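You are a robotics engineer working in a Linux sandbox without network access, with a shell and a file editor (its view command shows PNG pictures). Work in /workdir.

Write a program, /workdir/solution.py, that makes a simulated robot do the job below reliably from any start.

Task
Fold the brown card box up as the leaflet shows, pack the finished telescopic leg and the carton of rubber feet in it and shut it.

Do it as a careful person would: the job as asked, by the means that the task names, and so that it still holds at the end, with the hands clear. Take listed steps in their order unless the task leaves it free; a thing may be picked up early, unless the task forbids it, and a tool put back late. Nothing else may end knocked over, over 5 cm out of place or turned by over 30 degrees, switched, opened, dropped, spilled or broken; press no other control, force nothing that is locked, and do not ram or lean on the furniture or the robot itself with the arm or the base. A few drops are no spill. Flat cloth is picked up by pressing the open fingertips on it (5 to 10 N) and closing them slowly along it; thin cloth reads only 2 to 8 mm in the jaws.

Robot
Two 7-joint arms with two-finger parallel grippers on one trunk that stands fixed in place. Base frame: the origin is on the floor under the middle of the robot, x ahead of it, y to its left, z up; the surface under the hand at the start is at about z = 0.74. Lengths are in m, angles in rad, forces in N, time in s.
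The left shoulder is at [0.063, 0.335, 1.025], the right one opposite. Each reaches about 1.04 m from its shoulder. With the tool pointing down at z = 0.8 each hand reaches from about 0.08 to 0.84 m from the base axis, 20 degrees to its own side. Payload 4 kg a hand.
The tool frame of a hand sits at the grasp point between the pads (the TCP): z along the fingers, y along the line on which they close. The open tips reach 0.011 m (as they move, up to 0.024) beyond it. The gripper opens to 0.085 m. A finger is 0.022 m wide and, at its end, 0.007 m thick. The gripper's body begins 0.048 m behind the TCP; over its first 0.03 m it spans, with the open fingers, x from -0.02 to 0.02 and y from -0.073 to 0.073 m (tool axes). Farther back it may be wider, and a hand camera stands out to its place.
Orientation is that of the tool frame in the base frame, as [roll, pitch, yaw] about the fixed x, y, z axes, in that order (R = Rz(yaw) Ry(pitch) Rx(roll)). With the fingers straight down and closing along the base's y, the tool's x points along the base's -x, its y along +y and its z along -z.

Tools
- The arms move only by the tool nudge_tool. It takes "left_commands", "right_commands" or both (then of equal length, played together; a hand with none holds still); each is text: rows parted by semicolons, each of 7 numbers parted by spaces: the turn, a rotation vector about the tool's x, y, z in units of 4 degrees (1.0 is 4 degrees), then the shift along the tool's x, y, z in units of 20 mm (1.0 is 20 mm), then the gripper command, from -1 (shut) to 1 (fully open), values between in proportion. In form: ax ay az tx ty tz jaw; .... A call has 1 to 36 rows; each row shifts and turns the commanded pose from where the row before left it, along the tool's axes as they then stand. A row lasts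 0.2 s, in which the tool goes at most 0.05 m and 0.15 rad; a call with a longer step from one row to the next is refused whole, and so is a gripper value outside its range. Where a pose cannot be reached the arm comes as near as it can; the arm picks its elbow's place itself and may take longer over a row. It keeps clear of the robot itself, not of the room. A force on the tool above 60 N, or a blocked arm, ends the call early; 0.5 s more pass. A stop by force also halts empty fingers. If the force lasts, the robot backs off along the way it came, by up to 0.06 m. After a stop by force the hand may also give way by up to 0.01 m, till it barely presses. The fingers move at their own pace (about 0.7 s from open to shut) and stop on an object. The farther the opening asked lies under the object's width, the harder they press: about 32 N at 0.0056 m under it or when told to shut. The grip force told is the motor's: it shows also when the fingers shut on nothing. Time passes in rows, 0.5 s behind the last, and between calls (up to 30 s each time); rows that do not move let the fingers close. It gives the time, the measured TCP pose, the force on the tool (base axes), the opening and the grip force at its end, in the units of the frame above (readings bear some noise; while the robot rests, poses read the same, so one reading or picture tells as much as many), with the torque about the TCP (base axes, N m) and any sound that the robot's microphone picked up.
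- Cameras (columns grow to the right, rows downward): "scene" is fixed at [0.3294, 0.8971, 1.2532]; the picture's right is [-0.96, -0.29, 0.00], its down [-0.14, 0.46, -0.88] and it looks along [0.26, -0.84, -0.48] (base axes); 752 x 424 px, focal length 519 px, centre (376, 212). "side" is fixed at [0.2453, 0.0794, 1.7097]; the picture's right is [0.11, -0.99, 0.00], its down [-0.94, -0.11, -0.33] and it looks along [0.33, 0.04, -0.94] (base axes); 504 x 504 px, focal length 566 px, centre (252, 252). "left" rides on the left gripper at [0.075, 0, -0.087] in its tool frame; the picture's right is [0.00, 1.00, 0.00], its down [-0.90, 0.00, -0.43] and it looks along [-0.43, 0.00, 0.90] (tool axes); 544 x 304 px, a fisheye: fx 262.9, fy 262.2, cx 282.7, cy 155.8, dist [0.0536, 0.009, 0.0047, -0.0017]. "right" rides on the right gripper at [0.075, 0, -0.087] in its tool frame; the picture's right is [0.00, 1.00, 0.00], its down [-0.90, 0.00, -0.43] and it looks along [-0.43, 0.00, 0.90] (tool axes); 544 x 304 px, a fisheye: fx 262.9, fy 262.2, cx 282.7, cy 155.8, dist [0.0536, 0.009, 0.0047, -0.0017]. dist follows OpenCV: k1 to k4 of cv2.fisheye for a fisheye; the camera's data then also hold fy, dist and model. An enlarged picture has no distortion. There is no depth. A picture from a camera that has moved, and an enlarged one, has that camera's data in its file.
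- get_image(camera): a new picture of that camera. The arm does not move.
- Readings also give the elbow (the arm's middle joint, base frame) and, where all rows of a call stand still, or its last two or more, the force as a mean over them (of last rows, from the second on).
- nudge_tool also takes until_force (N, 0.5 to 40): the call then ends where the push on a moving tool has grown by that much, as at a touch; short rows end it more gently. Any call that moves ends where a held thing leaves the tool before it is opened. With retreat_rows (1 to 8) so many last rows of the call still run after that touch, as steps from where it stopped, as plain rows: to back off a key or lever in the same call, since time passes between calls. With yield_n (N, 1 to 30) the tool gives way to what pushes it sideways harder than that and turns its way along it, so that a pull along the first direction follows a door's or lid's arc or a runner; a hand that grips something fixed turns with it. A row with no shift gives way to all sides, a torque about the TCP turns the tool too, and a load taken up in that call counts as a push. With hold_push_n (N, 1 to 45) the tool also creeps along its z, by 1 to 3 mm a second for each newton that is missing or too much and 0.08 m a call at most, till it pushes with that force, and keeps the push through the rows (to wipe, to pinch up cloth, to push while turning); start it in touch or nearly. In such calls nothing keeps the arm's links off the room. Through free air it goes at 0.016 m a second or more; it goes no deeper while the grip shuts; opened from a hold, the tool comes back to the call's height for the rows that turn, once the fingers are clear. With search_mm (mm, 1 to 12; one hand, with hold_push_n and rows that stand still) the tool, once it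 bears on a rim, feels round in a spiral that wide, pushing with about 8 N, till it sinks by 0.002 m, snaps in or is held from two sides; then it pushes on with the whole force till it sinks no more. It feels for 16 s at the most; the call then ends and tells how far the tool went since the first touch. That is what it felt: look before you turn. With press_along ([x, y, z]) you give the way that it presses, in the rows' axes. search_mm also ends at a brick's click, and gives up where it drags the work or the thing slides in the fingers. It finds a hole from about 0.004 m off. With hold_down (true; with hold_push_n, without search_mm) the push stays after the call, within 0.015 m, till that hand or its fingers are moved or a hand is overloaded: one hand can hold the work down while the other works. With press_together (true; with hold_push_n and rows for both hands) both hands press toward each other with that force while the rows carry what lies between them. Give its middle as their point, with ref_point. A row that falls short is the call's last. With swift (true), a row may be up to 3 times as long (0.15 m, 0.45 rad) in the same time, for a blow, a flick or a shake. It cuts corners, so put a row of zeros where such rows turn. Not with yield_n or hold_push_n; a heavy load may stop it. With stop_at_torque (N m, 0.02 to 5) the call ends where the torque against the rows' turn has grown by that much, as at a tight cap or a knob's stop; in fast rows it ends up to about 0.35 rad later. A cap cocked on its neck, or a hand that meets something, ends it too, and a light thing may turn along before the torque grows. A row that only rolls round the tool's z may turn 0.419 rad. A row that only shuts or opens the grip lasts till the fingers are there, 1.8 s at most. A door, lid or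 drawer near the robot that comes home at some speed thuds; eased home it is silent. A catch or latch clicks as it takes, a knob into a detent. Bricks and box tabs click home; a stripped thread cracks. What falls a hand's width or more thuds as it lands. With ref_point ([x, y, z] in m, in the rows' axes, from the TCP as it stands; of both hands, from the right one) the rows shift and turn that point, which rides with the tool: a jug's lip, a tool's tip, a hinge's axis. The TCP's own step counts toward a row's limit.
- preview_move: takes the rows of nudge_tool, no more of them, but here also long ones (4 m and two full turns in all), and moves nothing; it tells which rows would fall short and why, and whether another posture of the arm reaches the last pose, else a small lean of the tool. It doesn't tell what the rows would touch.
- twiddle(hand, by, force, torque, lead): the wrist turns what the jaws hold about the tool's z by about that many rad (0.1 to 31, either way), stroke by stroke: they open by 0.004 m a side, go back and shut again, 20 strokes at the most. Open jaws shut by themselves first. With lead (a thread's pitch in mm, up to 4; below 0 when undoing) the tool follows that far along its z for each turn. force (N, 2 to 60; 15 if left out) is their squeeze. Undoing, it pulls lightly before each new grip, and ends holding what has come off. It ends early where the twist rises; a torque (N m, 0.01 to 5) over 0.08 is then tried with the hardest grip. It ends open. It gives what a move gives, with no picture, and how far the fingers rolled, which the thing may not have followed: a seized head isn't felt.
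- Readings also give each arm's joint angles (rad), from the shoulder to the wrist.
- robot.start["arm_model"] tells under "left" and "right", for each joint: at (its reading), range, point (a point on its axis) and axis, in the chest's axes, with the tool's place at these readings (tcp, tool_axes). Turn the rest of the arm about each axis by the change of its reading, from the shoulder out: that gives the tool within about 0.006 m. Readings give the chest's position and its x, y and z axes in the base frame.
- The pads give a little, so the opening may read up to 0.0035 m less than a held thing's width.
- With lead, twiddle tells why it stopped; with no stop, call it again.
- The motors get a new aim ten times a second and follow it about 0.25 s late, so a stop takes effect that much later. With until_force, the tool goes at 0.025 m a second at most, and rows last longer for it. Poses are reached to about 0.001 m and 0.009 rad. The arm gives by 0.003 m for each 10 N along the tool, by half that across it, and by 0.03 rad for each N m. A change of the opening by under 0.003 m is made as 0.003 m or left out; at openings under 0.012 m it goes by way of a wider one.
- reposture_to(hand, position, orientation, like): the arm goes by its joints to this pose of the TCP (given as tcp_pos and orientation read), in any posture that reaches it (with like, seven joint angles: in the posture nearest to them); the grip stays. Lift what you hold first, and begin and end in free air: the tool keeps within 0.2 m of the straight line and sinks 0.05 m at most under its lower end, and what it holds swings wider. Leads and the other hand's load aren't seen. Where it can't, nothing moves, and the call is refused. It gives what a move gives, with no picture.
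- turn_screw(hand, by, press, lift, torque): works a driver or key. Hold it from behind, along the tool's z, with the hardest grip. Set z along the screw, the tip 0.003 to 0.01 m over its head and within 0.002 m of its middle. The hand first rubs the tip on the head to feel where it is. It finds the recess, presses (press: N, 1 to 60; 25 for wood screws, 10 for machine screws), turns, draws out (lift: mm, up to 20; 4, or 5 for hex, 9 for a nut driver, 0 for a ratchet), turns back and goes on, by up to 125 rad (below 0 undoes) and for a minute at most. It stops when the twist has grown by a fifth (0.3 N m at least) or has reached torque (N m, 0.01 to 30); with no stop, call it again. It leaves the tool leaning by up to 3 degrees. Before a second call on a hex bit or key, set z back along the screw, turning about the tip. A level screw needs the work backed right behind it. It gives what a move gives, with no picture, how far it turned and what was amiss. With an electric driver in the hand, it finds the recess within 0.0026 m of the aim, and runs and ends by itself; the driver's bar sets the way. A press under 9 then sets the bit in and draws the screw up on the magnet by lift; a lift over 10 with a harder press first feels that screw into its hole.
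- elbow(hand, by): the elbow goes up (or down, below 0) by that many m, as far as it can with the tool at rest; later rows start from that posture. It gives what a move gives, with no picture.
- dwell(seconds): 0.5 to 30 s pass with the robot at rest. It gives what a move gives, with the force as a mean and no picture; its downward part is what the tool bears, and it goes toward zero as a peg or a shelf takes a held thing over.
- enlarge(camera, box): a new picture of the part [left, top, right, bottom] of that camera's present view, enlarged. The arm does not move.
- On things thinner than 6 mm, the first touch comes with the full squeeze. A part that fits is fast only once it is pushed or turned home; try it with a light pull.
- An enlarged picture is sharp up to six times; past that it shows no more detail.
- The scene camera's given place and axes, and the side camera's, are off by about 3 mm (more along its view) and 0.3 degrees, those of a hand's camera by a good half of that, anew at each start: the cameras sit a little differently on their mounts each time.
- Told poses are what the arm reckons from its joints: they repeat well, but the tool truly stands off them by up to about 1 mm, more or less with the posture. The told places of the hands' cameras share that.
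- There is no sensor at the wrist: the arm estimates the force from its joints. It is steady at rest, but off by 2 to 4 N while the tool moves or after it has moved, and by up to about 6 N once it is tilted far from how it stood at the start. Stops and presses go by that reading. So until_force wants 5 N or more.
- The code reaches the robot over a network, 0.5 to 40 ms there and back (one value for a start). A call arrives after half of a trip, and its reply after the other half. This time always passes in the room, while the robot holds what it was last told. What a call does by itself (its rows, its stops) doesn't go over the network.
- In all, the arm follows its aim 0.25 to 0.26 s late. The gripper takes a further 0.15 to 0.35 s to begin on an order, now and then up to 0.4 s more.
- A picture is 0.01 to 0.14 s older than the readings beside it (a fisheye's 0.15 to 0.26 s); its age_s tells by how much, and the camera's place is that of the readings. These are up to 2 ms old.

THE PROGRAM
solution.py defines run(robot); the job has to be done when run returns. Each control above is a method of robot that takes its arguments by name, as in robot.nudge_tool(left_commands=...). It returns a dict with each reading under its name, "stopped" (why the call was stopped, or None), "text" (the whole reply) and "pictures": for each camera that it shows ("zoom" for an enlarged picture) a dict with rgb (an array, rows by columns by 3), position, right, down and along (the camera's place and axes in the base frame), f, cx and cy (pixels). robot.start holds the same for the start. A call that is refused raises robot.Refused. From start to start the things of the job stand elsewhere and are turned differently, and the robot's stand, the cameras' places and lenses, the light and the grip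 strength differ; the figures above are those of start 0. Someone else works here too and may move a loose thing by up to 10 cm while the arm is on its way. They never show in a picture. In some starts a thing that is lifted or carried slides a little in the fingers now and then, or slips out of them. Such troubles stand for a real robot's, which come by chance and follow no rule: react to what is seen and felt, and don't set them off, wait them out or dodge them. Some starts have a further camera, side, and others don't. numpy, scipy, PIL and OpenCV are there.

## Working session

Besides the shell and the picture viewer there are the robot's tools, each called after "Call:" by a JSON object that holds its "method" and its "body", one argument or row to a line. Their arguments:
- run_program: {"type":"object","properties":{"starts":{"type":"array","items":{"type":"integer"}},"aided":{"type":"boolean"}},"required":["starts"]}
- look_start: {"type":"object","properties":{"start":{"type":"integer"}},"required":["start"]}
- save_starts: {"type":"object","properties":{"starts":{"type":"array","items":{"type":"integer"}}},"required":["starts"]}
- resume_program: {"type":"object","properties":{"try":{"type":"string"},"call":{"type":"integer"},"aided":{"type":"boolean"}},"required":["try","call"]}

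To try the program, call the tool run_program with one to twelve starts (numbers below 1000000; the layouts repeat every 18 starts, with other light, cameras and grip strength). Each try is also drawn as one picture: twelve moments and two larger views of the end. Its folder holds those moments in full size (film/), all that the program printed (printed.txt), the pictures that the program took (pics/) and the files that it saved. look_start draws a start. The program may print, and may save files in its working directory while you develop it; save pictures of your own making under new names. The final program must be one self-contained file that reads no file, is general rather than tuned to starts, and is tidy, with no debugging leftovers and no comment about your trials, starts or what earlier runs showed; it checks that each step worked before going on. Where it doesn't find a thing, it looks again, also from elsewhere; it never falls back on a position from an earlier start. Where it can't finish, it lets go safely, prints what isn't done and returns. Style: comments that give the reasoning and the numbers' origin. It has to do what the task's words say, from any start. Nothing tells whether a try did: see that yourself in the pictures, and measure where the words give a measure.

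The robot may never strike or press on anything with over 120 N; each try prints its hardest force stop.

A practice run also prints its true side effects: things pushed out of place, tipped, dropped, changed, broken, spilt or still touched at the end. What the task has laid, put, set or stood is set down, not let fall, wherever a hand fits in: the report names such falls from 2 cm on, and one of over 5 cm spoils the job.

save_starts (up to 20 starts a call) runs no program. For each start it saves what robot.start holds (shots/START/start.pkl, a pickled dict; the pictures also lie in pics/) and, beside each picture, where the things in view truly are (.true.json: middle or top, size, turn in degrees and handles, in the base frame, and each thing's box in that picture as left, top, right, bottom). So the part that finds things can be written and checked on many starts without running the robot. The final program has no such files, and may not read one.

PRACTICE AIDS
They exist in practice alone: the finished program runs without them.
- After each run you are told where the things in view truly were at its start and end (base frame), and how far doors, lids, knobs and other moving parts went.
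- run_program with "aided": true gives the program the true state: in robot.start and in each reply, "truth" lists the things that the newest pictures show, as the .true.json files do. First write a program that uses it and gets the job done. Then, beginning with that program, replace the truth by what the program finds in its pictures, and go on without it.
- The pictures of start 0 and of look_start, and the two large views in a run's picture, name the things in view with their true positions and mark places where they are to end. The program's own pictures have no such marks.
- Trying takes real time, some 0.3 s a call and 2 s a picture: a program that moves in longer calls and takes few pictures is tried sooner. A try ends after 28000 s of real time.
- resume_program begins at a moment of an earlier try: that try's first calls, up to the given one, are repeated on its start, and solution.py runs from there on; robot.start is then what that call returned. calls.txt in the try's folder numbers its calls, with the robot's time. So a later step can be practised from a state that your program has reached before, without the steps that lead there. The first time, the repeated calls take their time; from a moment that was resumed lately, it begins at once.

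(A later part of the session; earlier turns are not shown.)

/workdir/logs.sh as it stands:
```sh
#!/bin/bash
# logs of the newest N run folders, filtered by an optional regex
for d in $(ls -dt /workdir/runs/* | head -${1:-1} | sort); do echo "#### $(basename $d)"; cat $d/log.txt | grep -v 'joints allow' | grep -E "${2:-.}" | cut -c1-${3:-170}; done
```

Call:
{"method": "run_program", "body": {
  "starts": [21,24,33,38,13,14,16,18],
  "aided": true
}}

```text
start 21: the program ran to its end; ended at 901 s after 533 calls; force stops 0; side effects: none; picture: runs/068_start21/film.png
truly, at the start (base frame, m): brown card box middle [0.427, 0.155, 0.741], turned -84.0 degrees; finished telescopic leg middle [0.339, -0.197, 0.76], turned 91.0 degrees; brown card box inside top [0.429, 0.155, 0.743], turned -84.0 degrees; carton of rubber feet middle [0.401, -0.2, 0.76], turned 91.0 degrees; brown card box left back ear middle [0.506, 0.287, 0.741], turned to 0.0 degrees (shut 90.0, open 0.0); brown card box back wall middle [0.52, 0.164, 0.741], turned to -0.0 degrees (shut 90.0, open 0.0); brown card box left side middle [0.414, 0.277, 0.741], turned to 0.0 degrees (shut 90.0, open 0.0); brown card box left lid wing middle [0.599, 0.285, 0.741], turned to 0.0 degrees (shut 90.0, open 0.0); order board middle [0.371, -0.19, 0.752], turned 1.0 degrees; brown card box lid middle [0.607, 0.173, 0.741], turned to -0.0 degrees (shut 90.0, open 0.0); brown card box left front ear middle [0.322, 0.267, 0.741], turned to -0.0 degrees (shut 90.0, open 0.0); brown card box front wall middle [0.334, 0.145, 0.741], turned to -0.0 degrees (shut 90.0, open 0.0); brown card box right back ear middle [0.532, 0.042, 0.741], turned to 0.0 degrees (shut 90.0, open 0.0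); brown card box lid flap middle [0.69, 0.182, 0.741], turned to 0.0 degrees (shut 90.0, open 0.0); brown card box right side middle [0.44, 0.032, 0.741], turned to 0.0 degrees (shut 90.0, open 0.0); brown card box wall top middle [0.305, 0.142, 0.741], turned to -0.0 degrees (shut 90.0, open 0.0)
truly, at the end (base frame, m): brown card box middle [0.431, 0.19, 0.741], turned -50.0 degrees; finished telescopic leg middle [0.46, 0.218, 0.754], turned 129.0 degrees; brown card box inside top [0.432, 0.191, 0.743], turned -50.0 degrees; carton of rubber feet middle [0.423, 0.183, 0.754], turned 130.0 degrees; brown card box left back ear middle [0.437, 0.282, 0.768], turned to 89.5 degrees (shut 90.0, open 0.0); brown card box left lid wing middle [0.375, 0.264, 0.776], turned to 88.0 degrees (shut 90.0, open 0.0); brown card box wall top middle [0.382, 0.15, 0.795], turned to 86.3 degrees (shut 90.0, open 0.0); brown card box left side middle [0.369, 0.265, 0.768], turned to 89.7 degrees (shut 90.0, open 0.0); brown card box right lid wing middle [0.493, 0.121, 0.776], turned to 88.0 degrees (shut 90.0, open 0.0); brown card box lid flap middle [0.388, 0.155, 0.775], turned to 88.4 degrees (shut 90.0, open 0.0); brown card box front wall middle [0.379, 0.148, 0.768], turned to 89.5 degrees (shut 90.0, open 0.0); brown card box right side middle [0.493, 0.116, 0.768], turned to 89.5 degrees (shut 90.0, open 0.0); brown card box inner wall middle [0.385, 0.152, 0.769], turned to 92.9 degrees (shut 90.0, open 0.0); brown card box lid middle [0.437, 0.195, 0.796], turned to 91.2 degrees (shut 90.0, open 0.0); brown card box back wall middle [0.483, 0.233, 0.768], turned to 87.5 degrees (shut 90.0, open 0.0); brown card box right back ear middle [0.523, 0.179, 0.768], turned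 to 89.4 degrees (shut 90.0, open 0.0)
truly, parts that move: brown card box left back ear turns from 90 (shut) to 0 (open) degrees: 0 at the start, -37.6 to 148.3 on the way, 89.5 at the end; brown card box back wall turns from 90 (shut) to 0 (open) degrees: -0 at the start, -1 to 90.5 on the way, 87.5 at the end; brown card box left side turns from 90 (shut) to 0 (open) degrees: 0 at the start, 0 to 149.2 on the way, 89.7 at the end; brown card box left lid wing turns from 90 (shut) to 0 (open) degrees: 0 at the start, -0.1 to 149 on the way, 88 at the end; brown card box lid turns from 90 (shut) to 0 (open) degrees: -0 at the start, -0.4 to 91.2 on the way, 91.2 at the end; brown card box left front ear turns from 90 (shut) to 0 (open) degrees: -0 at the start, -37.6 to 150.4 on the way, 89.6 at the end; brown card box front wall turns from 90 (shut) to 0 (open) degrees: -0 at the start, -0 to 90.7 on the way, 89.5 at the end; brown card box right back ear turns from 90 (shut) to 0 (open) degrees: 0 at the start, -27.9 to 151.6 on the way, 89.4 at the end

start 24: the program ran to its end; ended at 911 s after 550 calls; force stops 0; side effects: none; picture: runs/068_start24/film.png
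truly, at the start (base frame, m): brown card box middle [0.397, 0.184, 0.741], turned -109.0 degrees; finished telescopic leg middle [0.432, -0.084, 0.76], turned 37.0 degrees; brown card box inside top [0.398, 0.184, 0.743], turned -109.0 degrees; carton of rubber feet middle [0.465, -0.136, 0.76], turned 37.0 degrees; brown card box left back ear middle [0.525, 0.269, 0.741], turned to 0.0 degrees (shut 90.0, open 0.0); brown card box left side middle [0.437, 0.3, 0.741], turned to 0.0 degrees (shut 90.0, open 0.0); order board middle [0.455, -0.106, 0.752], turned -53.0 degrees; brown card box left lid wing middle [0.607, 0.228, 0.741], turned to 0.0 degrees (shut 90.0, open 0.0); brown card box right lid wing middle [0.533, 0.018, 0.741], turned to 0.0 degrees (shut 90.0, open 0.0); brown card box left front ear middle [0.35, 0.331, 0.741], turned to -0.0 degrees (shut 90.0, open 0.0); brown card box back wall middle [0.485, 0.153, 0.741], turned to -0.0 degrees (shut 90.0, open 0.0); brown card box right back ear middle [0.443, 0.037, 0.741], turned to 0.0 degrees (shut 90.0, open 0.0); brown card box lid middle [0.568, 0.124, 0.741], turned to -0.0 degrees (shut 90.0, open 0.0); brown card box front wall middle [0.309, 0.215, 0.741], turned to -0.0 degrees (shut 90.0, open 0.0); brown card box wall top middle [0.28, 0.225, 0.741], turned to -0.0 degrees (shut 90.0, open 0.0); brown card box lid flap middle [0.646, 0.096, 0.741], turned to 0.0 degrees (shut 90.0, open 0.0)
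truly, at the end (base frame, m): brown card box middle [0.417, 0.199, 0.741], turned -50.0 degrees; finished telescopic leg middle [0.446, 0.223, 0.754], turned -50.0 degrees; brown card box inside top [0.418, 0.2, 0.743], turned -50.0 degrees; carton of rubber feet middle [0.406, 0.192, 0.754], turned -50.0 degrees; brown card box left back ear middle [0.423, 0.291, 0.768], turned to 89.5 degrees (shut 90.0, open 0.0); brown card box left lid wing middle [0.361, 0.273, 0.775], turned to 88.0 degrees (shut 90.0, open 0.0); brown card box wall top middle [0.368, 0.158, 0.795], turned to 85.6 degrees (shut 90.0, open 0.0); brown card box left side middle [0.355, 0.273, 0.768], turned to 89.8 degrees (shut 90.0, open 0.0); brown card box right lid wing middle [0.479, 0.13, 0.775], turned to 88.0 degrees (shut 90.0, open 0.0); brown card box front wall middle [0.366, 0.156, 0.768], turned to 89.5 degrees (shut 90.0, open 0.0); brown card box lid flap middle [0.374, 0.164, 0.773], turned to 87.7 degrees (shut 90.0, open 0.0); brown card box right side middle [0.479, 0.125, 0.768], turned to 89.7 degrees (shut 90.0, open 0.0); brown card box inner wall middle [0.371, 0.161, 0.769], turned to 93.6 degrees (shut 90.0, open 0.0); brown card box lid middle [0.422, 0.204, 0.795], turned to 92.0 degrees (shut 90.0, open 0.0); brown card box back wall middle [0.469, 0.242, 0.768], turned to 87.6 degrees (shut 90.0, open 0.0); order board middle [0.455, -0.106, 0.752], turned -53.0 degrees
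truly, parts that move: brown card box left back ear turns from 90 (shut) to 0 (open) degrees: 0 at the start, -30 to 150.7 on the way, 89.5 at the end; brown card box left side turns from 90 (shut) to 0 (open) degrees: 0 at the start, 0 to 147.4 on the way, 89.8 at the end; brown card box left lid wing turns from 90 (shut) to 0 (open) degrees: 0 at the start, -0.1 to 150 on the way, 88 at the end; brown card box right lid wing turns from 90 (shut) to 0 (open) degrees: 0 at the start, 0 to 147.8 on the way, 88 at the end; brown card box left front ear turns from 90 (shut) to 0 (open) degrees: -0 at the start, -30 to 149.3 on the way, 89.6 at the end; brown card box back wall turns from 90 (shut) to 0 (open) degrees: -0 at the start, -1.1 to 90.5 on the way, 87.6 at the end; brown card box right back ear turns from 90 (shut) to 0 (open) degrees: 0 at the start, -27.9 to 149.9 on the way, 89.5 at the end; brown card box lid turns from 90 (shut) to 0 (open) degrees: -0 at the start, -0.5 to 92 on the way, 92 at the end

start 33: the program ran to its end; ended at 887 s after 545 calls; force stops 0; side effects: none; picture: runs/068_start33/film.png
truly, at the start (base frame, m): brown card box middle [0.409, 0.184, 0.741], turned -3.0 degrees; finished telescopic leg middle [0.492, -0.14, 0.76], turned -87.0 degrees; brown card box inside top [0.41, 0.185, 0.743], turned -3.0 degrees; carton of rubber feet middle [0.43, -0.139, 0.76], turned -87.0 degrees; order board middle [0.461, -0.148, 0.752], turned -177.0 degrees; brown card box right back ear middle [0.538, 0.269, 0.741], turned to 0.0 degrees (shut 90.0, open 0.0); brown card box right lid wing middle [0.532, 0.361, 0.741], turned to 0.0 degrees (shut 90.0, open 0.0); brown card box back wall middle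 [0.415, 0.277, 0.741], turned to -0.0 degrees (shut 90.0, open 0.0); brown card box lid middle [0.42, 0.365, 0.741], turned to -0.0 degrees (shut 90.0, open 0.0); brown card box right side middle [0.532, 0.176, 0.741], turned to -0.0 degrees (shut 90.0, open 0.0); brown card box lid flap middle [0.425, 0.448, 0.741], turned to 0.0 degrees (shut 90.0, open 0.0); brown card box right front ear middle [0.527, 0.084, 0.741], turned to -0.0 degrees (shut 90.0, open 0.0); brown card box inner wall middle [0.4, 0.031, 0.741], turned to 0.0 degrees (shut 90.0, open 0.0); brown card box left lid wing middle [0.309, 0.374, 0.741], turned to 0.0 degrees (shut 90.0, open 0.0); brown card box wall top middle [0.402, 0.061, 0.741], turned to -0.0 degrees (shut 90.0, open 0.0); brown card box left back ear middle [0.292, 0.284, 0.741], turned to 0.0 degrees (shut 90.0, open 0.0)
truly, at the end (base frame, m): brown card box middle [0.428, 0.189, 0.741], turned -50.0 degrees; finished telescopic leg middle [0.458, 0.215, 0.754], turned -51.0 degrees; brown card box inside top [0.43, 0.19, 0.743], turned -50.0 degrees; carton of rubber feet middle [0.421, 0.182, 0.754], turned -51.0 degrees; brown card box left back ear middle [0.434, 0.281, 0.768], turned to 89.5 degrees (shut 90.0, open 0.0); brown card box left lid wing middle [0.372, 0.262, 0.776], turned to 88.1 degrees (shut 90.0, open 0.0); brown card box wall top middle [0.38, 0.148, 0.795], turned to 85.3 degrees (shut 90.0, open 0.0); brown card box left side middle [0.367, 0.263, 0.768], turned to 89.9 degrees (shut 90.0, open 0.0); brown card box right lid wing middle [0.491, 0.12, 0.776], turned to 88.0 degrees (shut 90.0, open 0.0); brown card box lid flap middle [0.386, 0.153, 0.774], turned to 88.0 degrees (shut 90.0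, open 0.0); brown card box right side middle [0.49, 0.115, 0.768], turned to 89.6 degrees (shut 90.0, open 0.0); brown card box front wall middle [0.377, 0.146, 0.768], turned to 89.5 degrees (shut 90.0, open 0.0); brown card box inner wall middle [0.383, 0.15, 0.769], turned to 93.9 degrees (shut 90.0, open 0.0); brown card box lid middle [0.434, 0.193, 0.795], turned to 91.6 degrees (shut 90.0, open 0.0); brown card box back wall middle [0.48, 0.232, 0.768], turned to 87.5 degrees (shut 90.0, open 0.0); order board middle [0.461, -0.148, 0.752], turned -177.0 degrees
truly, parts that move: brown card box right back ear turns from 90 (shut) to 0 (open) degrees: 0 at the start, -27.4 to 151.3 on the way, 89.5 at the end; brown card box right lid wing turns from 90 (shut) to 0 (open) degrees: 0 at the start, 0 to 146.6 on the way, 88 at the end; brown card box back wall turns from 90 (shut) to 0 (open) degrees: -0 at the start, -1.1 to 90.5 on the way, 87.5 at the end; brown card box lid turns from 90 (shut) to 0 (open) degrees: -0 at the start, -0.7 to 91.6 on the way, 91.6 at the end; brown card box right side turns from 90 (shut) to 0 (open) degrees: -0 at the start, -0 to 146.1 on the way, 89.6 at the end; brown card box lid flap turns from 90 (shut) to 0 (open) degrees: 0 at the start, 0 to 110.6 on the way, 88 at the end; brown card box right front ear turns from 90 (shut) to 0 (open) degrees: -0 at the start, -27.4 to 153.4 on the way, 89.6 at the end; brown card box inner wall turns from 90 (shut) to 0 (open) degrees: 0 at the start, -9.4 to 109.1 on the way, 93.9 at the end

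start 38: the program ran to its end; ended at 944 s after 574 calls; force stops 0; side effects: none; picture: runs/068_start38/film.png
truly, at the start (base frame, m): brown card box middle [0.564, 0.173, 0.741], turned -9.0 degrees; finished telescopic leg middle [0.588, -0.169, 0.76], turned -26.0 degrees; brown card box inside top [0.565, 0.174, 0.743], turned -9.0 degrees; carton of rubber feet middle [0.557, -0.223, 0.76], turned -26.0 degrees; order board middle [0.579, -0.2, 0.752], turned -116.0 degrees; brown card box inner wall middle [0.54, 0.022, 0.741], turned to 0.0 degrees (shut 90.0, open 0.0); brown card box wall top middle [0.545, 0.051, 0.741], turned to -0.0 degrees (shut 90.0, open 0.0); brown card box left side middle [0.443, 0.192, 0.741], turned to -0.0 degrees (shut 90.0, open 0.0); brown card box left front ear middle [0.428, 0.101, 0.741], turned to -0.0 degrees (shut 90.0, open 0.0); brown card box front wall middle [0.55, 0.081, 0.741], turned to -0.0 degrees (shut 90.0, open 0.0); brown card box left back ear middle [0.458, 0.284, 0.741], turned to 0.0 degrees (shut 90.0, open 0.0); brown card box right front ear middle [0.671, 0.062, 0.741], turned to -0.0 degrees (shut 90.0, open 0.0); brown card box back wall middle [0.579, 0.265, 0.741], turned to -0.0 degrees (shut 90.0, open 0.0); brown card box left lid wing middle [0.483, 0.372, 0.741], turned to 0.0 degrees (shut 90.0, open 0.0); brown card box lid middle [0.593, 0.352, 0.741], turned to -0.0 degrees (shut 90.0, open 0.0); brown card box right side middle [0.686, 0.153, 0.741], turned to -0.0 degrees (shut 90.0, open 0.0)
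truly, at the end (base frame, m): brown card box middle [0.427, 0.191, 0.741], turned -50.0 degrees; finished telescopic leg middle [0.457, 0.215, 0.754], turned -49.0 degrees; brown card box inside top [0.428, 0.192, 0.743], turned -50.0 degrees; carton of rubber feet middle [0.42, 0.186, 0.754], turned -50.0 degrees; brown card box left back ear middle [0.432, 0.283, 0.768], turned to 89.5 degrees (shut 90.0, open 0.0); brown card box left lid wing middle [0.37, 0.264, 0.776], turned to 88.1 degrees (shut 90.0, open 0.0); brown card box wall top middle [0.378, 0.15, 0.795], turned to 86.4 degrees (shut 90.0, open 0.0); brown card box left side middle [0.364, 0.265, 0.768], turned to 89.9 degrees (shut 90.0, open 0.0); brown card box right lid wing middle [0.49, 0.123, 0.776], turned to 88.0 degrees (shut 90.0, open 0.0); brown card box lid flap middle [0.385, 0.155, 0.774], turned to 87.9 degrees (shut 90.0, open 0.0); brown card box front wall middle [0.376, 0.148, 0.768], turned to 89.5 degrees (shut 90.0, open 0.0); brown card box right side middle [0.489, 0.117, 0.768], turned to 89.6 degrees (shut 90.0, open 0.0); brown card box inner wall middle [0.381, 0.153, 0.769], turned to 92.8 degrees (shut 90.0, open 0.0); brown card box lid middle [0.432, 0.196, 0.795], turned to 91.8 degrees (shut 90.0, open 0.0); brown card box back wall middle [0.479, 0.235, 0.768], turned to 87.5 degrees (shut 90.0, open 0.0); brown card box right back ear middle [0.519, 0.181, 0.768], turned to 89.5 degrees (shut 90.0, open 0.0)
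truly, parts that move: brown card box inner wall turns from 90 (shut) to 0 (open) degrees: 0 at the start, -9.3 to 108.4 on the way, 92.8 at the end; brown card box wall top turns from 90 (shut) to 0 (open) degrees: -0 at the start, -6.5 to 98.3 on the way, 86.4 at the end; brown card box left side turns from 90 (shut) to 0 (open) degrees: -0 at the start, -0 to 149.6 on the way, 89.9 at the end; brown card box left front ear turns from 90 (shut) to 0 (open) degrees: -0 at the start, -39.4 to 149.6 on the way, 89.6 at the end; brown card box front wall turns from 90 (shut) to 0 (open) degrees: -0 at the start, -0 to 90.9 on the way, 89.5 at the end; brown card box left back ear turns from 90 (shut) to 0 (open) degrees: 0 at the start, -39.3 to 148 on the way, 89.5 at the end; brown card box right front ear turns from 90 (shut) to 0 (open) degrees: -0 at the start, -27.7 to 150.4 on the way, 89.6 at the end; brown card box back wall turns from 90 (shut) to 0 (open) degrees: -0 at the start, -1 to 90.5 on the way, 87.5 at the end

start 13: the program ran to its end; ended at 881 s after 523 calls; force stops 0; side effects: none; picture: runs/068_start13/film.png
truly, at the start (base frame, m): brown card box middle [0.378, 0.11, 0.741], turned -76.0 degrees; finished telescopic leg middle [0.379, -0.23, 0.76], turned -156.0 degrees; brown card box inside top [0.379, 0.111, 0.743], turned -76.0 degrees; carton of rubber feet middle [0.358, -0.172, 0.76], turned -156.0 degrees; brown card box left lid wing middle [0.528, 0.264, 0.741], turned to 0.0 degrees (shut 90.0, open 0.0); brown card box left back ear middle [0.437, 0.252, 0.741], turned to 0.0 degrees (shut 90.0, open 0.0); brown card box lid middle [0.553, 0.155, 0.741], turned to -0.0 degrees (shut 90.0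, open 0.0); brown card box back wall middle [0.468, 0.133, 0.741], turned to -0.0 degrees (shut 90.0, open 0.0); brown card box left side middle [0.347, 0.229, 0.741], turned to 0.0 degrees (shut 90.0, open 0.0); brown card box lid flap middle [0.634, 0.176, 0.741], turned to 0.0 degrees (shut 90.0, open 0.0); brown card box right lid wing middle [0.584, 0.048, 0.741], turned to 0.0 degrees (shut 90.0, open 0.0); brown card box right back ear middle [0.498, 0.014, 0.741], turned to 0.0 degrees (shut 90.0, open 0.0); brown card box left front ear middle [0.257, 0.206, 0.741], turned to -0.0 degrees (shut 90.0, open 0.0); order board middle [0.36, -0.204, 0.752], turned 114.0 degrees; brown card box front wall middle [0.287, 0.087, 0.741], turned to -0.0 degrees (shut 90.0, open 0.0); brown card box right side middle [0.408, -0.009, 0.741], turned to 0.0 degrees (shut 90.0, open 0.0)
truly, at the end (base frame, m): brown card box middle [0.404, 0.189, 0.741], turned -50.0 degrees; finished telescopic leg middle [0.434, 0.214, 0.754], turned 130.0 degrees; brown card box inside top [0.405, 0.19, 0.743], turned -50.0 degrees; carton of rubber feet middle [0.396, 0.182, 0.754], turned 130.0 degrees; brown card box left back ear middle [0.41, 0.281, 0.768], turned to 89.5 degrees (shut 90.0, open 0.0); brown card box left lid wing middle [0.348, 0.262, 0.776], turned to 88.1 degrees (shut 90.0, open 0.0); brown card box wall top middle [0.355, 0.148, 0.795], turned to 85.3 degrees (shut 90.0, open 0.0); brown card box left side middle [0.342, 0.263, 0.768], turned to 90.0 degrees (shut 90.0, open 0.0); brown card box right lid wing middle [0.466, 0.12, 0.776], turned to 87.9 degrees (shut 90.0, open 0.0); brown card box lid flap middle [0.361, 0.153, 0.775], turned to 88.2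 degrees (shut 90.0, open 0.0); brown card box right side middle [0.466, 0.114, 0.768], turned to 89.2 degrees (shut 90.0, open 0.0); brown card box front wall middle [0.353, 0.146, 0.768], turned to 89.5 degrees (shut 90.0, open 0.0); brown card box inner wall middle [0.358, 0.15, 0.769], turned to 93.9 degrees (shut 90.0, open 0.0); brown card box lid middle [0.409, 0.193, 0.796], turned to 91.4 degrees (shut 90.0, open 0.0); brown card box back wall middle [0.456, 0.232, 0.768], turned to 87.5 degrees (shut 90.0, open 0.0); brown card box right back ear middle [0.496, 0.177, 0.768], turned to 89.4 degrees (shut 90.0, open 0.0)
truly, parts that move: brown card box left lid wing turns from 90 (shut) to 0 (open) degrees: 0 at the start, -0.1 to 150.7 on the way, 88.1 at the end; brown card box left back ear turns from 90 (shut) to 0 (open) degrees: 0 at the start, -42.6 to 151.3 on the way, 89.5 at the end; brown card box lid turns from 90 (shut) to 0 (open) degrees: -0 at the start, -0.5 to 91.4 on the way, 91.4 at the end; brown card box back wall turns from 90 (shut) to 0 (open) degrees: -0 at the start, -1.2 to 90.5 on the way, 87.5 at the end; brown card box left side turns from 90 (shut) to 0 (open) degrees: 0 at the start, 0 to 150.4 on the way, 90 at the end; brown card box lid flap turns from 90 (shut) to 0 (open) degrees: 0 at the start, 0 to 111.2 on the way, 88.2 at the end; brown card box right lid wing turns from 90 (shut) to 0 (open) degrees: 0 at the start, 0 to 146.8 on the way, 87.9 at the end; brown card box right back ear turns from 90 (shut) to 0 (open) degrees: 0 at the start, -27.9 to 148.4 on the way, 89.4 at the end

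start 14: the program ran to its end; ended at 883 s after 545 calls; force stops 0; side effects: none; picture: runs/068_start14/film.png
truly, at the start (base frame, m): brown card box middle [0.479, 0.122, 0.741], turned -19.0 degrees; finished telescopic leg middle [0.405, -0.173, 0.76], turned 84.0 degrees; brown card box inside top [0.48, 0.123, 0.743], turned -19.0 degrees; carton of rubber feet middle [0.467, -0.184, 0.76], turned 84.0 degrees; brown card box back wall middle [0.51, 0.21, 0.741], turned to -0.0 degrees (shut 90.0, open 0.0); order board middle [0.438, -0.171, 0.752], turned -6.0 degrees; brown card box lid middle [0.538, 0.293, 0.741], turned to -0.0 degrees (shut 90.0, open 0.0); brown card box left back ear middle [0.393, 0.249, 0.741], turned to 0.0 degrees (shut 90.0, open 0.0); brown card box left lid wing middle [0.434, 0.332, 0.741], turned to 0.0 degrees (shut 90.0, open 0.0); brown card box left side middle [0.363, 0.162, 0.741], turned to -0.0 degrees (shut 90.0, open 0.0); brown card box lid flap middle [0.566, 0.372, 0.741], turned to 0.0 degrees (shut 90.0, open 0.0); brown card box right back ear middle [0.626, 0.169, 0.741], turned to 0.0 degrees (shut 90.0, open 0.0); brown card box right lid wing middle [0.645, 0.259, 0.741], turned to 0.0 degrees (shut 90.0, open 0.0); brown card box right side middle [0.596, 0.081, 0.741], turned to -0.0 degrees (shut 90.0, open 0.0); brown card box inner wall middle [0.43, -0.023, 0.741], turned to 0.0 degrees (shut 90.0, open 0.0); brown card box right front ear middle [0.566, -0.006, 0.741], turned to -0.0 degrees (shut 90.0, open 0.0)
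truly, at the end (base frame, m): brown card box middle [0.429, 0.19, 0.741], turned -50.0 degrees; finished telescopic leg middle [0.46, 0.217, 0.754], turned 129.0 degrees; brown card box inside top [0.431, 0.191, 0.743], turned -50.0 degrees; carton of rubber feet middle [0.42, 0.183, 0.754], turned 130.0 degrees; brown card box left back ear middle [0.435, 0.282, 0.768], turned to 89.5 degrees (shut 90.0, open 0.0); brown card box left lid wing middle [0.373, 0.264, 0.776], turned to 88.1 degrees (shut 90.0, open 0.0); brown card box left side middle [0.368, 0.264, 0.768], turned to 90.1 degrees (shut 90.0, open 0.0); brown card box wall top middle [0.38, 0.15, 0.795], turned to 84.9 degrees (shut 90.0, open 0.0); brown card box right lid wing middle [0.492, 0.121, 0.776], turned to 88.0 degrees (shut 90.0, open 0.0); brown card box right side middle [0.491, 0.116, 0.768], turned to 89.7 degrees (shut 90.0, open 0.0); brown card box lid flap middle [0.387, 0.155, 0.774], turned to 87.9 degrees (shut 90.0, open 0.0); brown card box front wall middle [0.378, 0.147, 0.768], turned to 89.5 degrees (shut 90.0, open 0.0); brown card box inner wall middle [0.383, 0.152, 0.769], turned to 94.3 degrees (shut 90.0, open 0.0); brown card box lid middle [0.435, 0.195, 0.795], turned to 91.8 degrees (shut 90.0, open 0.0); brown card box back wall middle [0.482, 0.233, 0.768], turned to 87.5 degrees (shut 90.0, open 0.0); order board middle [0.438, -0.171, 0.752], turned -6.0 degrees
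truly, parts that move: brown card box back wall turns from 90 (shut) to 0 (open) degrees: -0 at the start, -0.9 to 90.5 on the way, 87.5 at the end; brown card box lid turns from 90 (shut) to 0 (open) degrees: -0 at the start, -0.5 to 91.8 on the way, 91.8 at the end; brown card box left back ear turns from 90 (shut) to 0 (open) degrees: 0 at the start, -42.1 to 149.1 on the way, 89.5 at the end; brown card box left lid wing turns from 90 (shut) to 0 (open) degrees: 0 at the start, -0.1 to 149.5 on the way, 88.1 at the end; brown card box left side turns from 90 (shut) to 0 (open) degrees: -0 at the start, -0 to 150.3 on the way, 90.1 at the end; brown card box lid flap turns from 90 (shut) to 0 (open) degrees: 0 at the start, 0 to 109.1 on the way, 87.9 at the end; brown card box right back ear turns from 90 (shut) to 0 (open) degrees: 0 at the start, -27.9 to 148.8 on the way, 89.5 at the end; brown card box right lid wing turns from 90 (shut) to 0 (open) degrees: 0 at the start, 0 to 147.7 on the way, 88 at the end

start 16: the program ran to its end; ended at 887 s after 517 calls; force stops 0; side effects: none; picture: runs/068_start16/film.png
truly, at the start (base frame, m): brown card box middle [0.469, 0.199, 0.741], turned -95.0 degrees; finished telescopic leg middle [0.434, -0.114, 0.76], turned 19.0 degrees; brown card box inside top [0.47, 0.198, 0.743], turned -95.0 degrees; carton of rubber feet middle [0.45, -0.174, 0.76], turned 19.0 degrees; order board middle [0.45, -0.143, 0.752], turned -71.0 degrees; brown card box back wall middle [0.562, 0.191, 0.741], turned to -0.0 degrees (shut 90.0, open 0.0); brown card box left side middle [0.479, 0.321, 0.741], turned to -0.0 degrees (shut 90.0, open 0.0); brown card box left back ear middle [0.571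, 0.313, 0.741], turned to 0.0 degrees (shut 90.0, open 0.0); brown card box front wall middle [0.376, 0.207, 0.741], turned to -0.0 degrees (shut 90.0, open 0.0); brown card box right side middle [0.458, 0.076, 0.741], turned to -0.0 degrees (shut 90.0, open 0.0); brown card box wall top middle [0.346, 0.209, 0.741], turned to -0.0 degrees (shut 90.0, open 0.0); brown card box lid middle [0.649, 0.183, 0.741], turned to -0.0 degrees (shut 90.0, open 0.0); brown card box right back ear middle [0.55, 0.068, 0.741], turned to 0.0 degrees (shut 90.0, open 0.0); brown card box left front ear middle [0.387, 0.329, 0.741], turned to -0.0 degrees (shut 90.0, open 0.0); brown card box left lid wing middle [0.662, 0.294, 0.741], turned to 0.0 degrees (shut 90.0, open 0.0); brown card box inner wall middle [0.317, 0.212, 0.741], turned to 0.0 degrees (shut 90.0, open 0.0)
truly, at the end (base frame, m): brown card box middle [0.428, 0.189, 0.741], turned -50.0 degrees; finished telescopic leg middle [0.456, 0.212, 0.754], turned -50.0 degrees; brown card box inside top [0.429, 0.19, 0.743], turned -50.0 degrees; carton of rubber feet middle [0.42, 0.182, 0.754], turned -50.0 degrees; brown card box left back ear middle [0.434, 0.281, 0.768], turned to 89.5 degrees (shut 90.0, open 0.0); brown card box left lid wing middle [0.372, 0.262, 0.775], turned to 88.0 degrees (shut 90.0, open 0.0); brown card box wall top middle [0.38, 0.148, 0.795], turned to 84.8 degrees (shut 90.0, open 0.0); brown card box left side middle [0.366, 0.263, 0.768], turned to 89.8 degrees (shut 90.0, open 0.0); brown card box right lid wing middle [0.491, 0.12, 0.775], turned to 88.0 degrees (shut 90.0, open 0.0); brown card box front wall middle [0.377, 0.146, 0.768], turned to 89.5 degrees (shut 90.0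, open 0.0); brown card box lid flap middle [0.386, 0.153, 0.773], turned to 87.6 degrees (shut 90.0, open 0.0); brown card box right side middle [0.49, 0.115, 0.768], turned to 89.6 degrees (shut 90.0, open 0.0); brown card box inner wall middle [0.382, 0.15, 0.769], turned to 94.4 degrees (shut 90.0, open 0.0); brown card box lid middle [0.434, 0.193, 0.795], turned to 92.1 degrees (shut 90.0, open 0.0); brown card box back wall middle [0.48, 0.232, 0.768], turned to 87.6 degrees (shut 90.0, open 0.0); order board middle [0.45, -0.143, 0.752], turned -71.0 degrees
truly, parts that move: brown card box back wall turns from 90 (shut) to 0 (open) degrees: -0 at the start, -0.5 to 90.5 on the way, 87.6 at the end; brown card box left side turns from 90 (shut) to 0 (open) degrees: -0 at the start, -0 to 150.4 on the way, 89.8 at the end; brown card box left back ear turns from 90 (shut) to 0 (open) degrees: 0 at the start, -42.5 to 148.9 on the way, 89.5 at the end; brown card box front wall turns from 90 (shut) to 0 (open) degrees: -0 at the start, -0 to 90.5 on the way, 89.5 at the end; brown card box right side turns from 90 (shut) to 0 (open) degrees: -0 at the start, -0 to 146 on the way, 89.6 at the end; brown card box wall top turns from 90 (shut) to 0 (open) degrees: -0 at the start, -6.3 to 98.2 on the way, 84.8 at the end; brown card box lid turns from 90 (shut) to 0 (open) degrees: -0 at the start, -0.5 to 92.1 on the way, 92.1 at the end; brown card box right back ear turns from 90 (shut) to 0 (open) degrees: 0 at the start, -26.9 to 150.9 on the way, 89.5 at the end

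start 18: the program ran to its end; ended at 860 s after 525 calls; force stops 0; side effects: none; picture: runs/068_start18/film.png
truly, at the start (base frame, m): brown card box middle [0.522, 0.211, 0.741], turned -55.0 degrees; finished telescopic leg middle [0.57, -0.09, 0.76], turned -58.0 degrees; brown card box inside top [0.523, 0.212, 0.743], turned -55.0 degrees; carton of rubber feet middle [0.516, -0.119, 0.76], turned -58.0 degrees; order board middle [0.546, -0.112, 0.752], turned -148.0 degrees; brown card box left side middle [0.451, 0.311, 0.741], turned to -0.0 degrees (shut 90.0, open 0.0); brown card box left front ear middle [0.375, 0.258, 0.741], turned to -0.0 degrees (shut 90.0, open 0.0); brown card box left back ear middle [0.526, 0.364, 0.741], turned to 0.0 degrees (shut 90.0, open 0.0); brown card box front wall middle [0.445, 0.157, 0.741], turned to -0.0 degrees (shut 90.0, open 0.0); brown card box back wall middle [0.598, 0.264, 0.741], turned to -0.0 degrees (shut 90.0, open 0.0); brown card box right front ear middle [0.517, 0.057, 0.741], turned to -0.0 degrees (shut 90.0, open 0.0); brown card box wall top middle [0.421, 0.14, 0.741], turned to -0.0 degrees (shut 90.0, open 0.0); brown card box inner wall middle [0.397, 0.123, 0.741], turned to 0.0 degrees (shut 90.0, open 0.0); brown card box left lid wing middle [0.608, 0.408, 0.741], turned to 0.0 degrees (shut 90.0, open 0.0); brown card box right side middle [0.593, 0.11, 0.741], turned to -0.0 degrees (shut 90.0, open 0.0); brown card box lid middle [0.67, 0.315, 0.741], turned to -0.0 degrees (shut 90.0, open 0.0)
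truly, at the end (base frame, m): brown card box middle [0.428, 0.203, 0.741], turned -50.0 degrees; finished telescopic leg middle [0.456, 0.229, 0.754], turned -50.0 degrees; brown card box inside top [0.429, 0.204, 0.743], turned -50.0 degrees; carton of rubber feet middle [0.422, 0.199, 0.754], turned -50.0 degrees; brown card box left back ear middle [0.433, 0.295, 0.768], turned to 89.5 degrees (shut 90.0, open 0.0); brown card box left lid wing middle [0.371, 0.276, 0.777], turned to 88.1 degrees (shut 90.0, open 0.0); brown card box wall top middle [0.379, 0.162, 0.795], turned to 83.6 degrees (shut 90.0, open 0.0); brown card box left side middle [0.366, 0.277, 0.768], turned to 90.0 degrees (shut 90.0, open 0.0); brown card box right lid wing middle [0.49, 0.134, 0.777], turned to 88.0 degrees (shut 90.0, open 0.0); brown card box lid flap middle [0.386, 0.167, 0.776], turned to 88.8 degrees (shut 90.0, open 0.0); brown card box front wall middle [0.377, 0.16, 0.768], turned to 89.5 degrees (shut 90.0, open 0.0); brown card box right side middle [0.49, 0.129, 0.768], turned to 89.6 degrees (shut 90.0, open 0.0); brown card box inner wall middle [0.382, 0.164, 0.769], turned to 95.6 degrees (shut 90.0, open 0.0); brown card box lid middle [0.433, 0.207, 0.796], turned to 90.7 degrees (shut 90.0, open 0.0); brown card box back wall middle [0.48, 0.246, 0.768], turned to 87.5 degrees (shut 90.0, open 0.0); brown card box right back ear middle [0.52, 0.192, 0.768], turned to 89.4 degrees (shut 90.0, open 0.0)
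truly, parts that move: brown card box left side turns from 90 (shut) to 0 (open) degrees: -0 at the start, -0 to 151.2 on the way, 90 at the end; brown card box left front ear turns from 90 (shut) to 0 (open) degrees: -0 at the start, -45.8 to 151.6 on the way, 89.6 at the end; brown card box left back ear turns from 90 (shut) to 0 (open) degrees: 0 at the start, -45.8 to 149.6 on the way, 89.5 at the end; brown card box front wall turns from 90 (shut) to 0 (open) degrees: -0 at the start, -0 to 90.6 on the way, 89.5 at the end; brown card box back wall turns from 90 (shut) to 0 (open) degrees: -0 at the start, -1.8 to 90.5 on the way, 87.5 at the end; brown card box right front ear turns from 90 (shut) to 0 (open) degrees: -0 at the start, -27.9 to 148.6 on the way, 89.6 at the end; brown card box wall top turns from 90 (shut) to 0 (open) degrees: -0 at the start, -6.2 to 98.3 on the way, 83.6 at the end; brown card box inner wall turns from 90 (shut) to 0 (open) degrees: 0 at the start, -9 to 109.1 on the way, 95.6 at the end
```

```bash
cd /workdir; ./logs.sh 8 'PRINT|STOP|REFUSED|Error|Failed|crash|CHECK.*False|end call' 130 | grep -v 'held thing left'; for f in $(ls -dt runs/* | head -8); do grep -m1 worst $f/log.txt; done
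```

```text
#### 068_start13
  CHECK flap False got 7 true 6 from 35: 4 5 6 6 9 13 12 15 20 15 13 21 17 10
PRINT flap in: not yet as it should be
== end call 523 real=508
#### 068_start14
== end call 545 real=534
#### 068_start16
  CHECK flap False got 0 true 2 from 35: 17 20 23 25 27 29 26 21 16 8 6 8 5 3
PRINT flap in: not yet as it should be
== end call 517 real=517
#### 068_start18
== end call 525 real=500
#### 068_start21
  CHECK flap False got 0 true 2 from 35: 17 21 26 30 32 33 34 29 19 8 8 9 6 8
PRINT flap in: not yet as it should be
== end call 533 real=549
#### 068_start24
  CHECK flap False got 0 true 1 from 35: 4 5 5 5 6 7 9 7 10 8 8 11 12 12
PRINT flap in: not yet as it should be
== end call 550 real=543
#### 068_start33
== end call 545 real=551
#### 068_start38
  CHECK flap False got 0 true 3 from 35: 8 7 5 4 5 3 5 5 6 6 5 8 6 7
PRINT flap in: not yet as it should be
== end call 574 real=577
  worst gap 166@98 joint 32lj4@75 elbowy -272@15 j6 15@47
  worst gap 166@95 joint 16lj4@26 elbowy -268@15 j6 12@47
  worst gap 168@58 joint 29lj4@36 elbowy -271@15 j6 23@25
  worst gap 166@75 joint 23lj4@53 elbowy -270@15 j6 13@26
  worst gap 165@95 joint 25lj4@72 elbowy -272@15 j6 14@47
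  worst gap 166@41 joint 34lj4@18 elbowy -136@16 j6 31@40
  worst gap 165@58 joint 18lj4@47 elbowy -271@15 j6 17@45
  worst gap 166@76 joint 31lj4@54 elbowy -270@15 j6 16@27
```

```bash
cd /workdir && ls && cat solution.py && wc -l src/*.py
```

```text
__pycache__
build.sh
core.py
core_053.py
dbg.py
dev.py
it.py
last.sh
logs.sh
m_scene0.png
m_scene1.png
m_side0.png
m_side1.png
mos.py
pics
rect.py
runs
shots
solution.py
src
start0
steps.py
steps_039.py
t_board.py
t_dims.py
t_hand.py
t_items.py
t_loc.py
top.py
v1.png
v2.png
vt.py
import sys; sys.path.insert(0,'/workdir')
import dbg
def run(robot): dbg.go(robot,mute=('ear','side','wing'))
  190 src/p1_model.py
  322 src/p2_vision.py
  109 src/p2b_items.py
  215 src/p3_motion.py
  623 src/p4_job.py
  203 src/p5_pack.py
 1662 total
```

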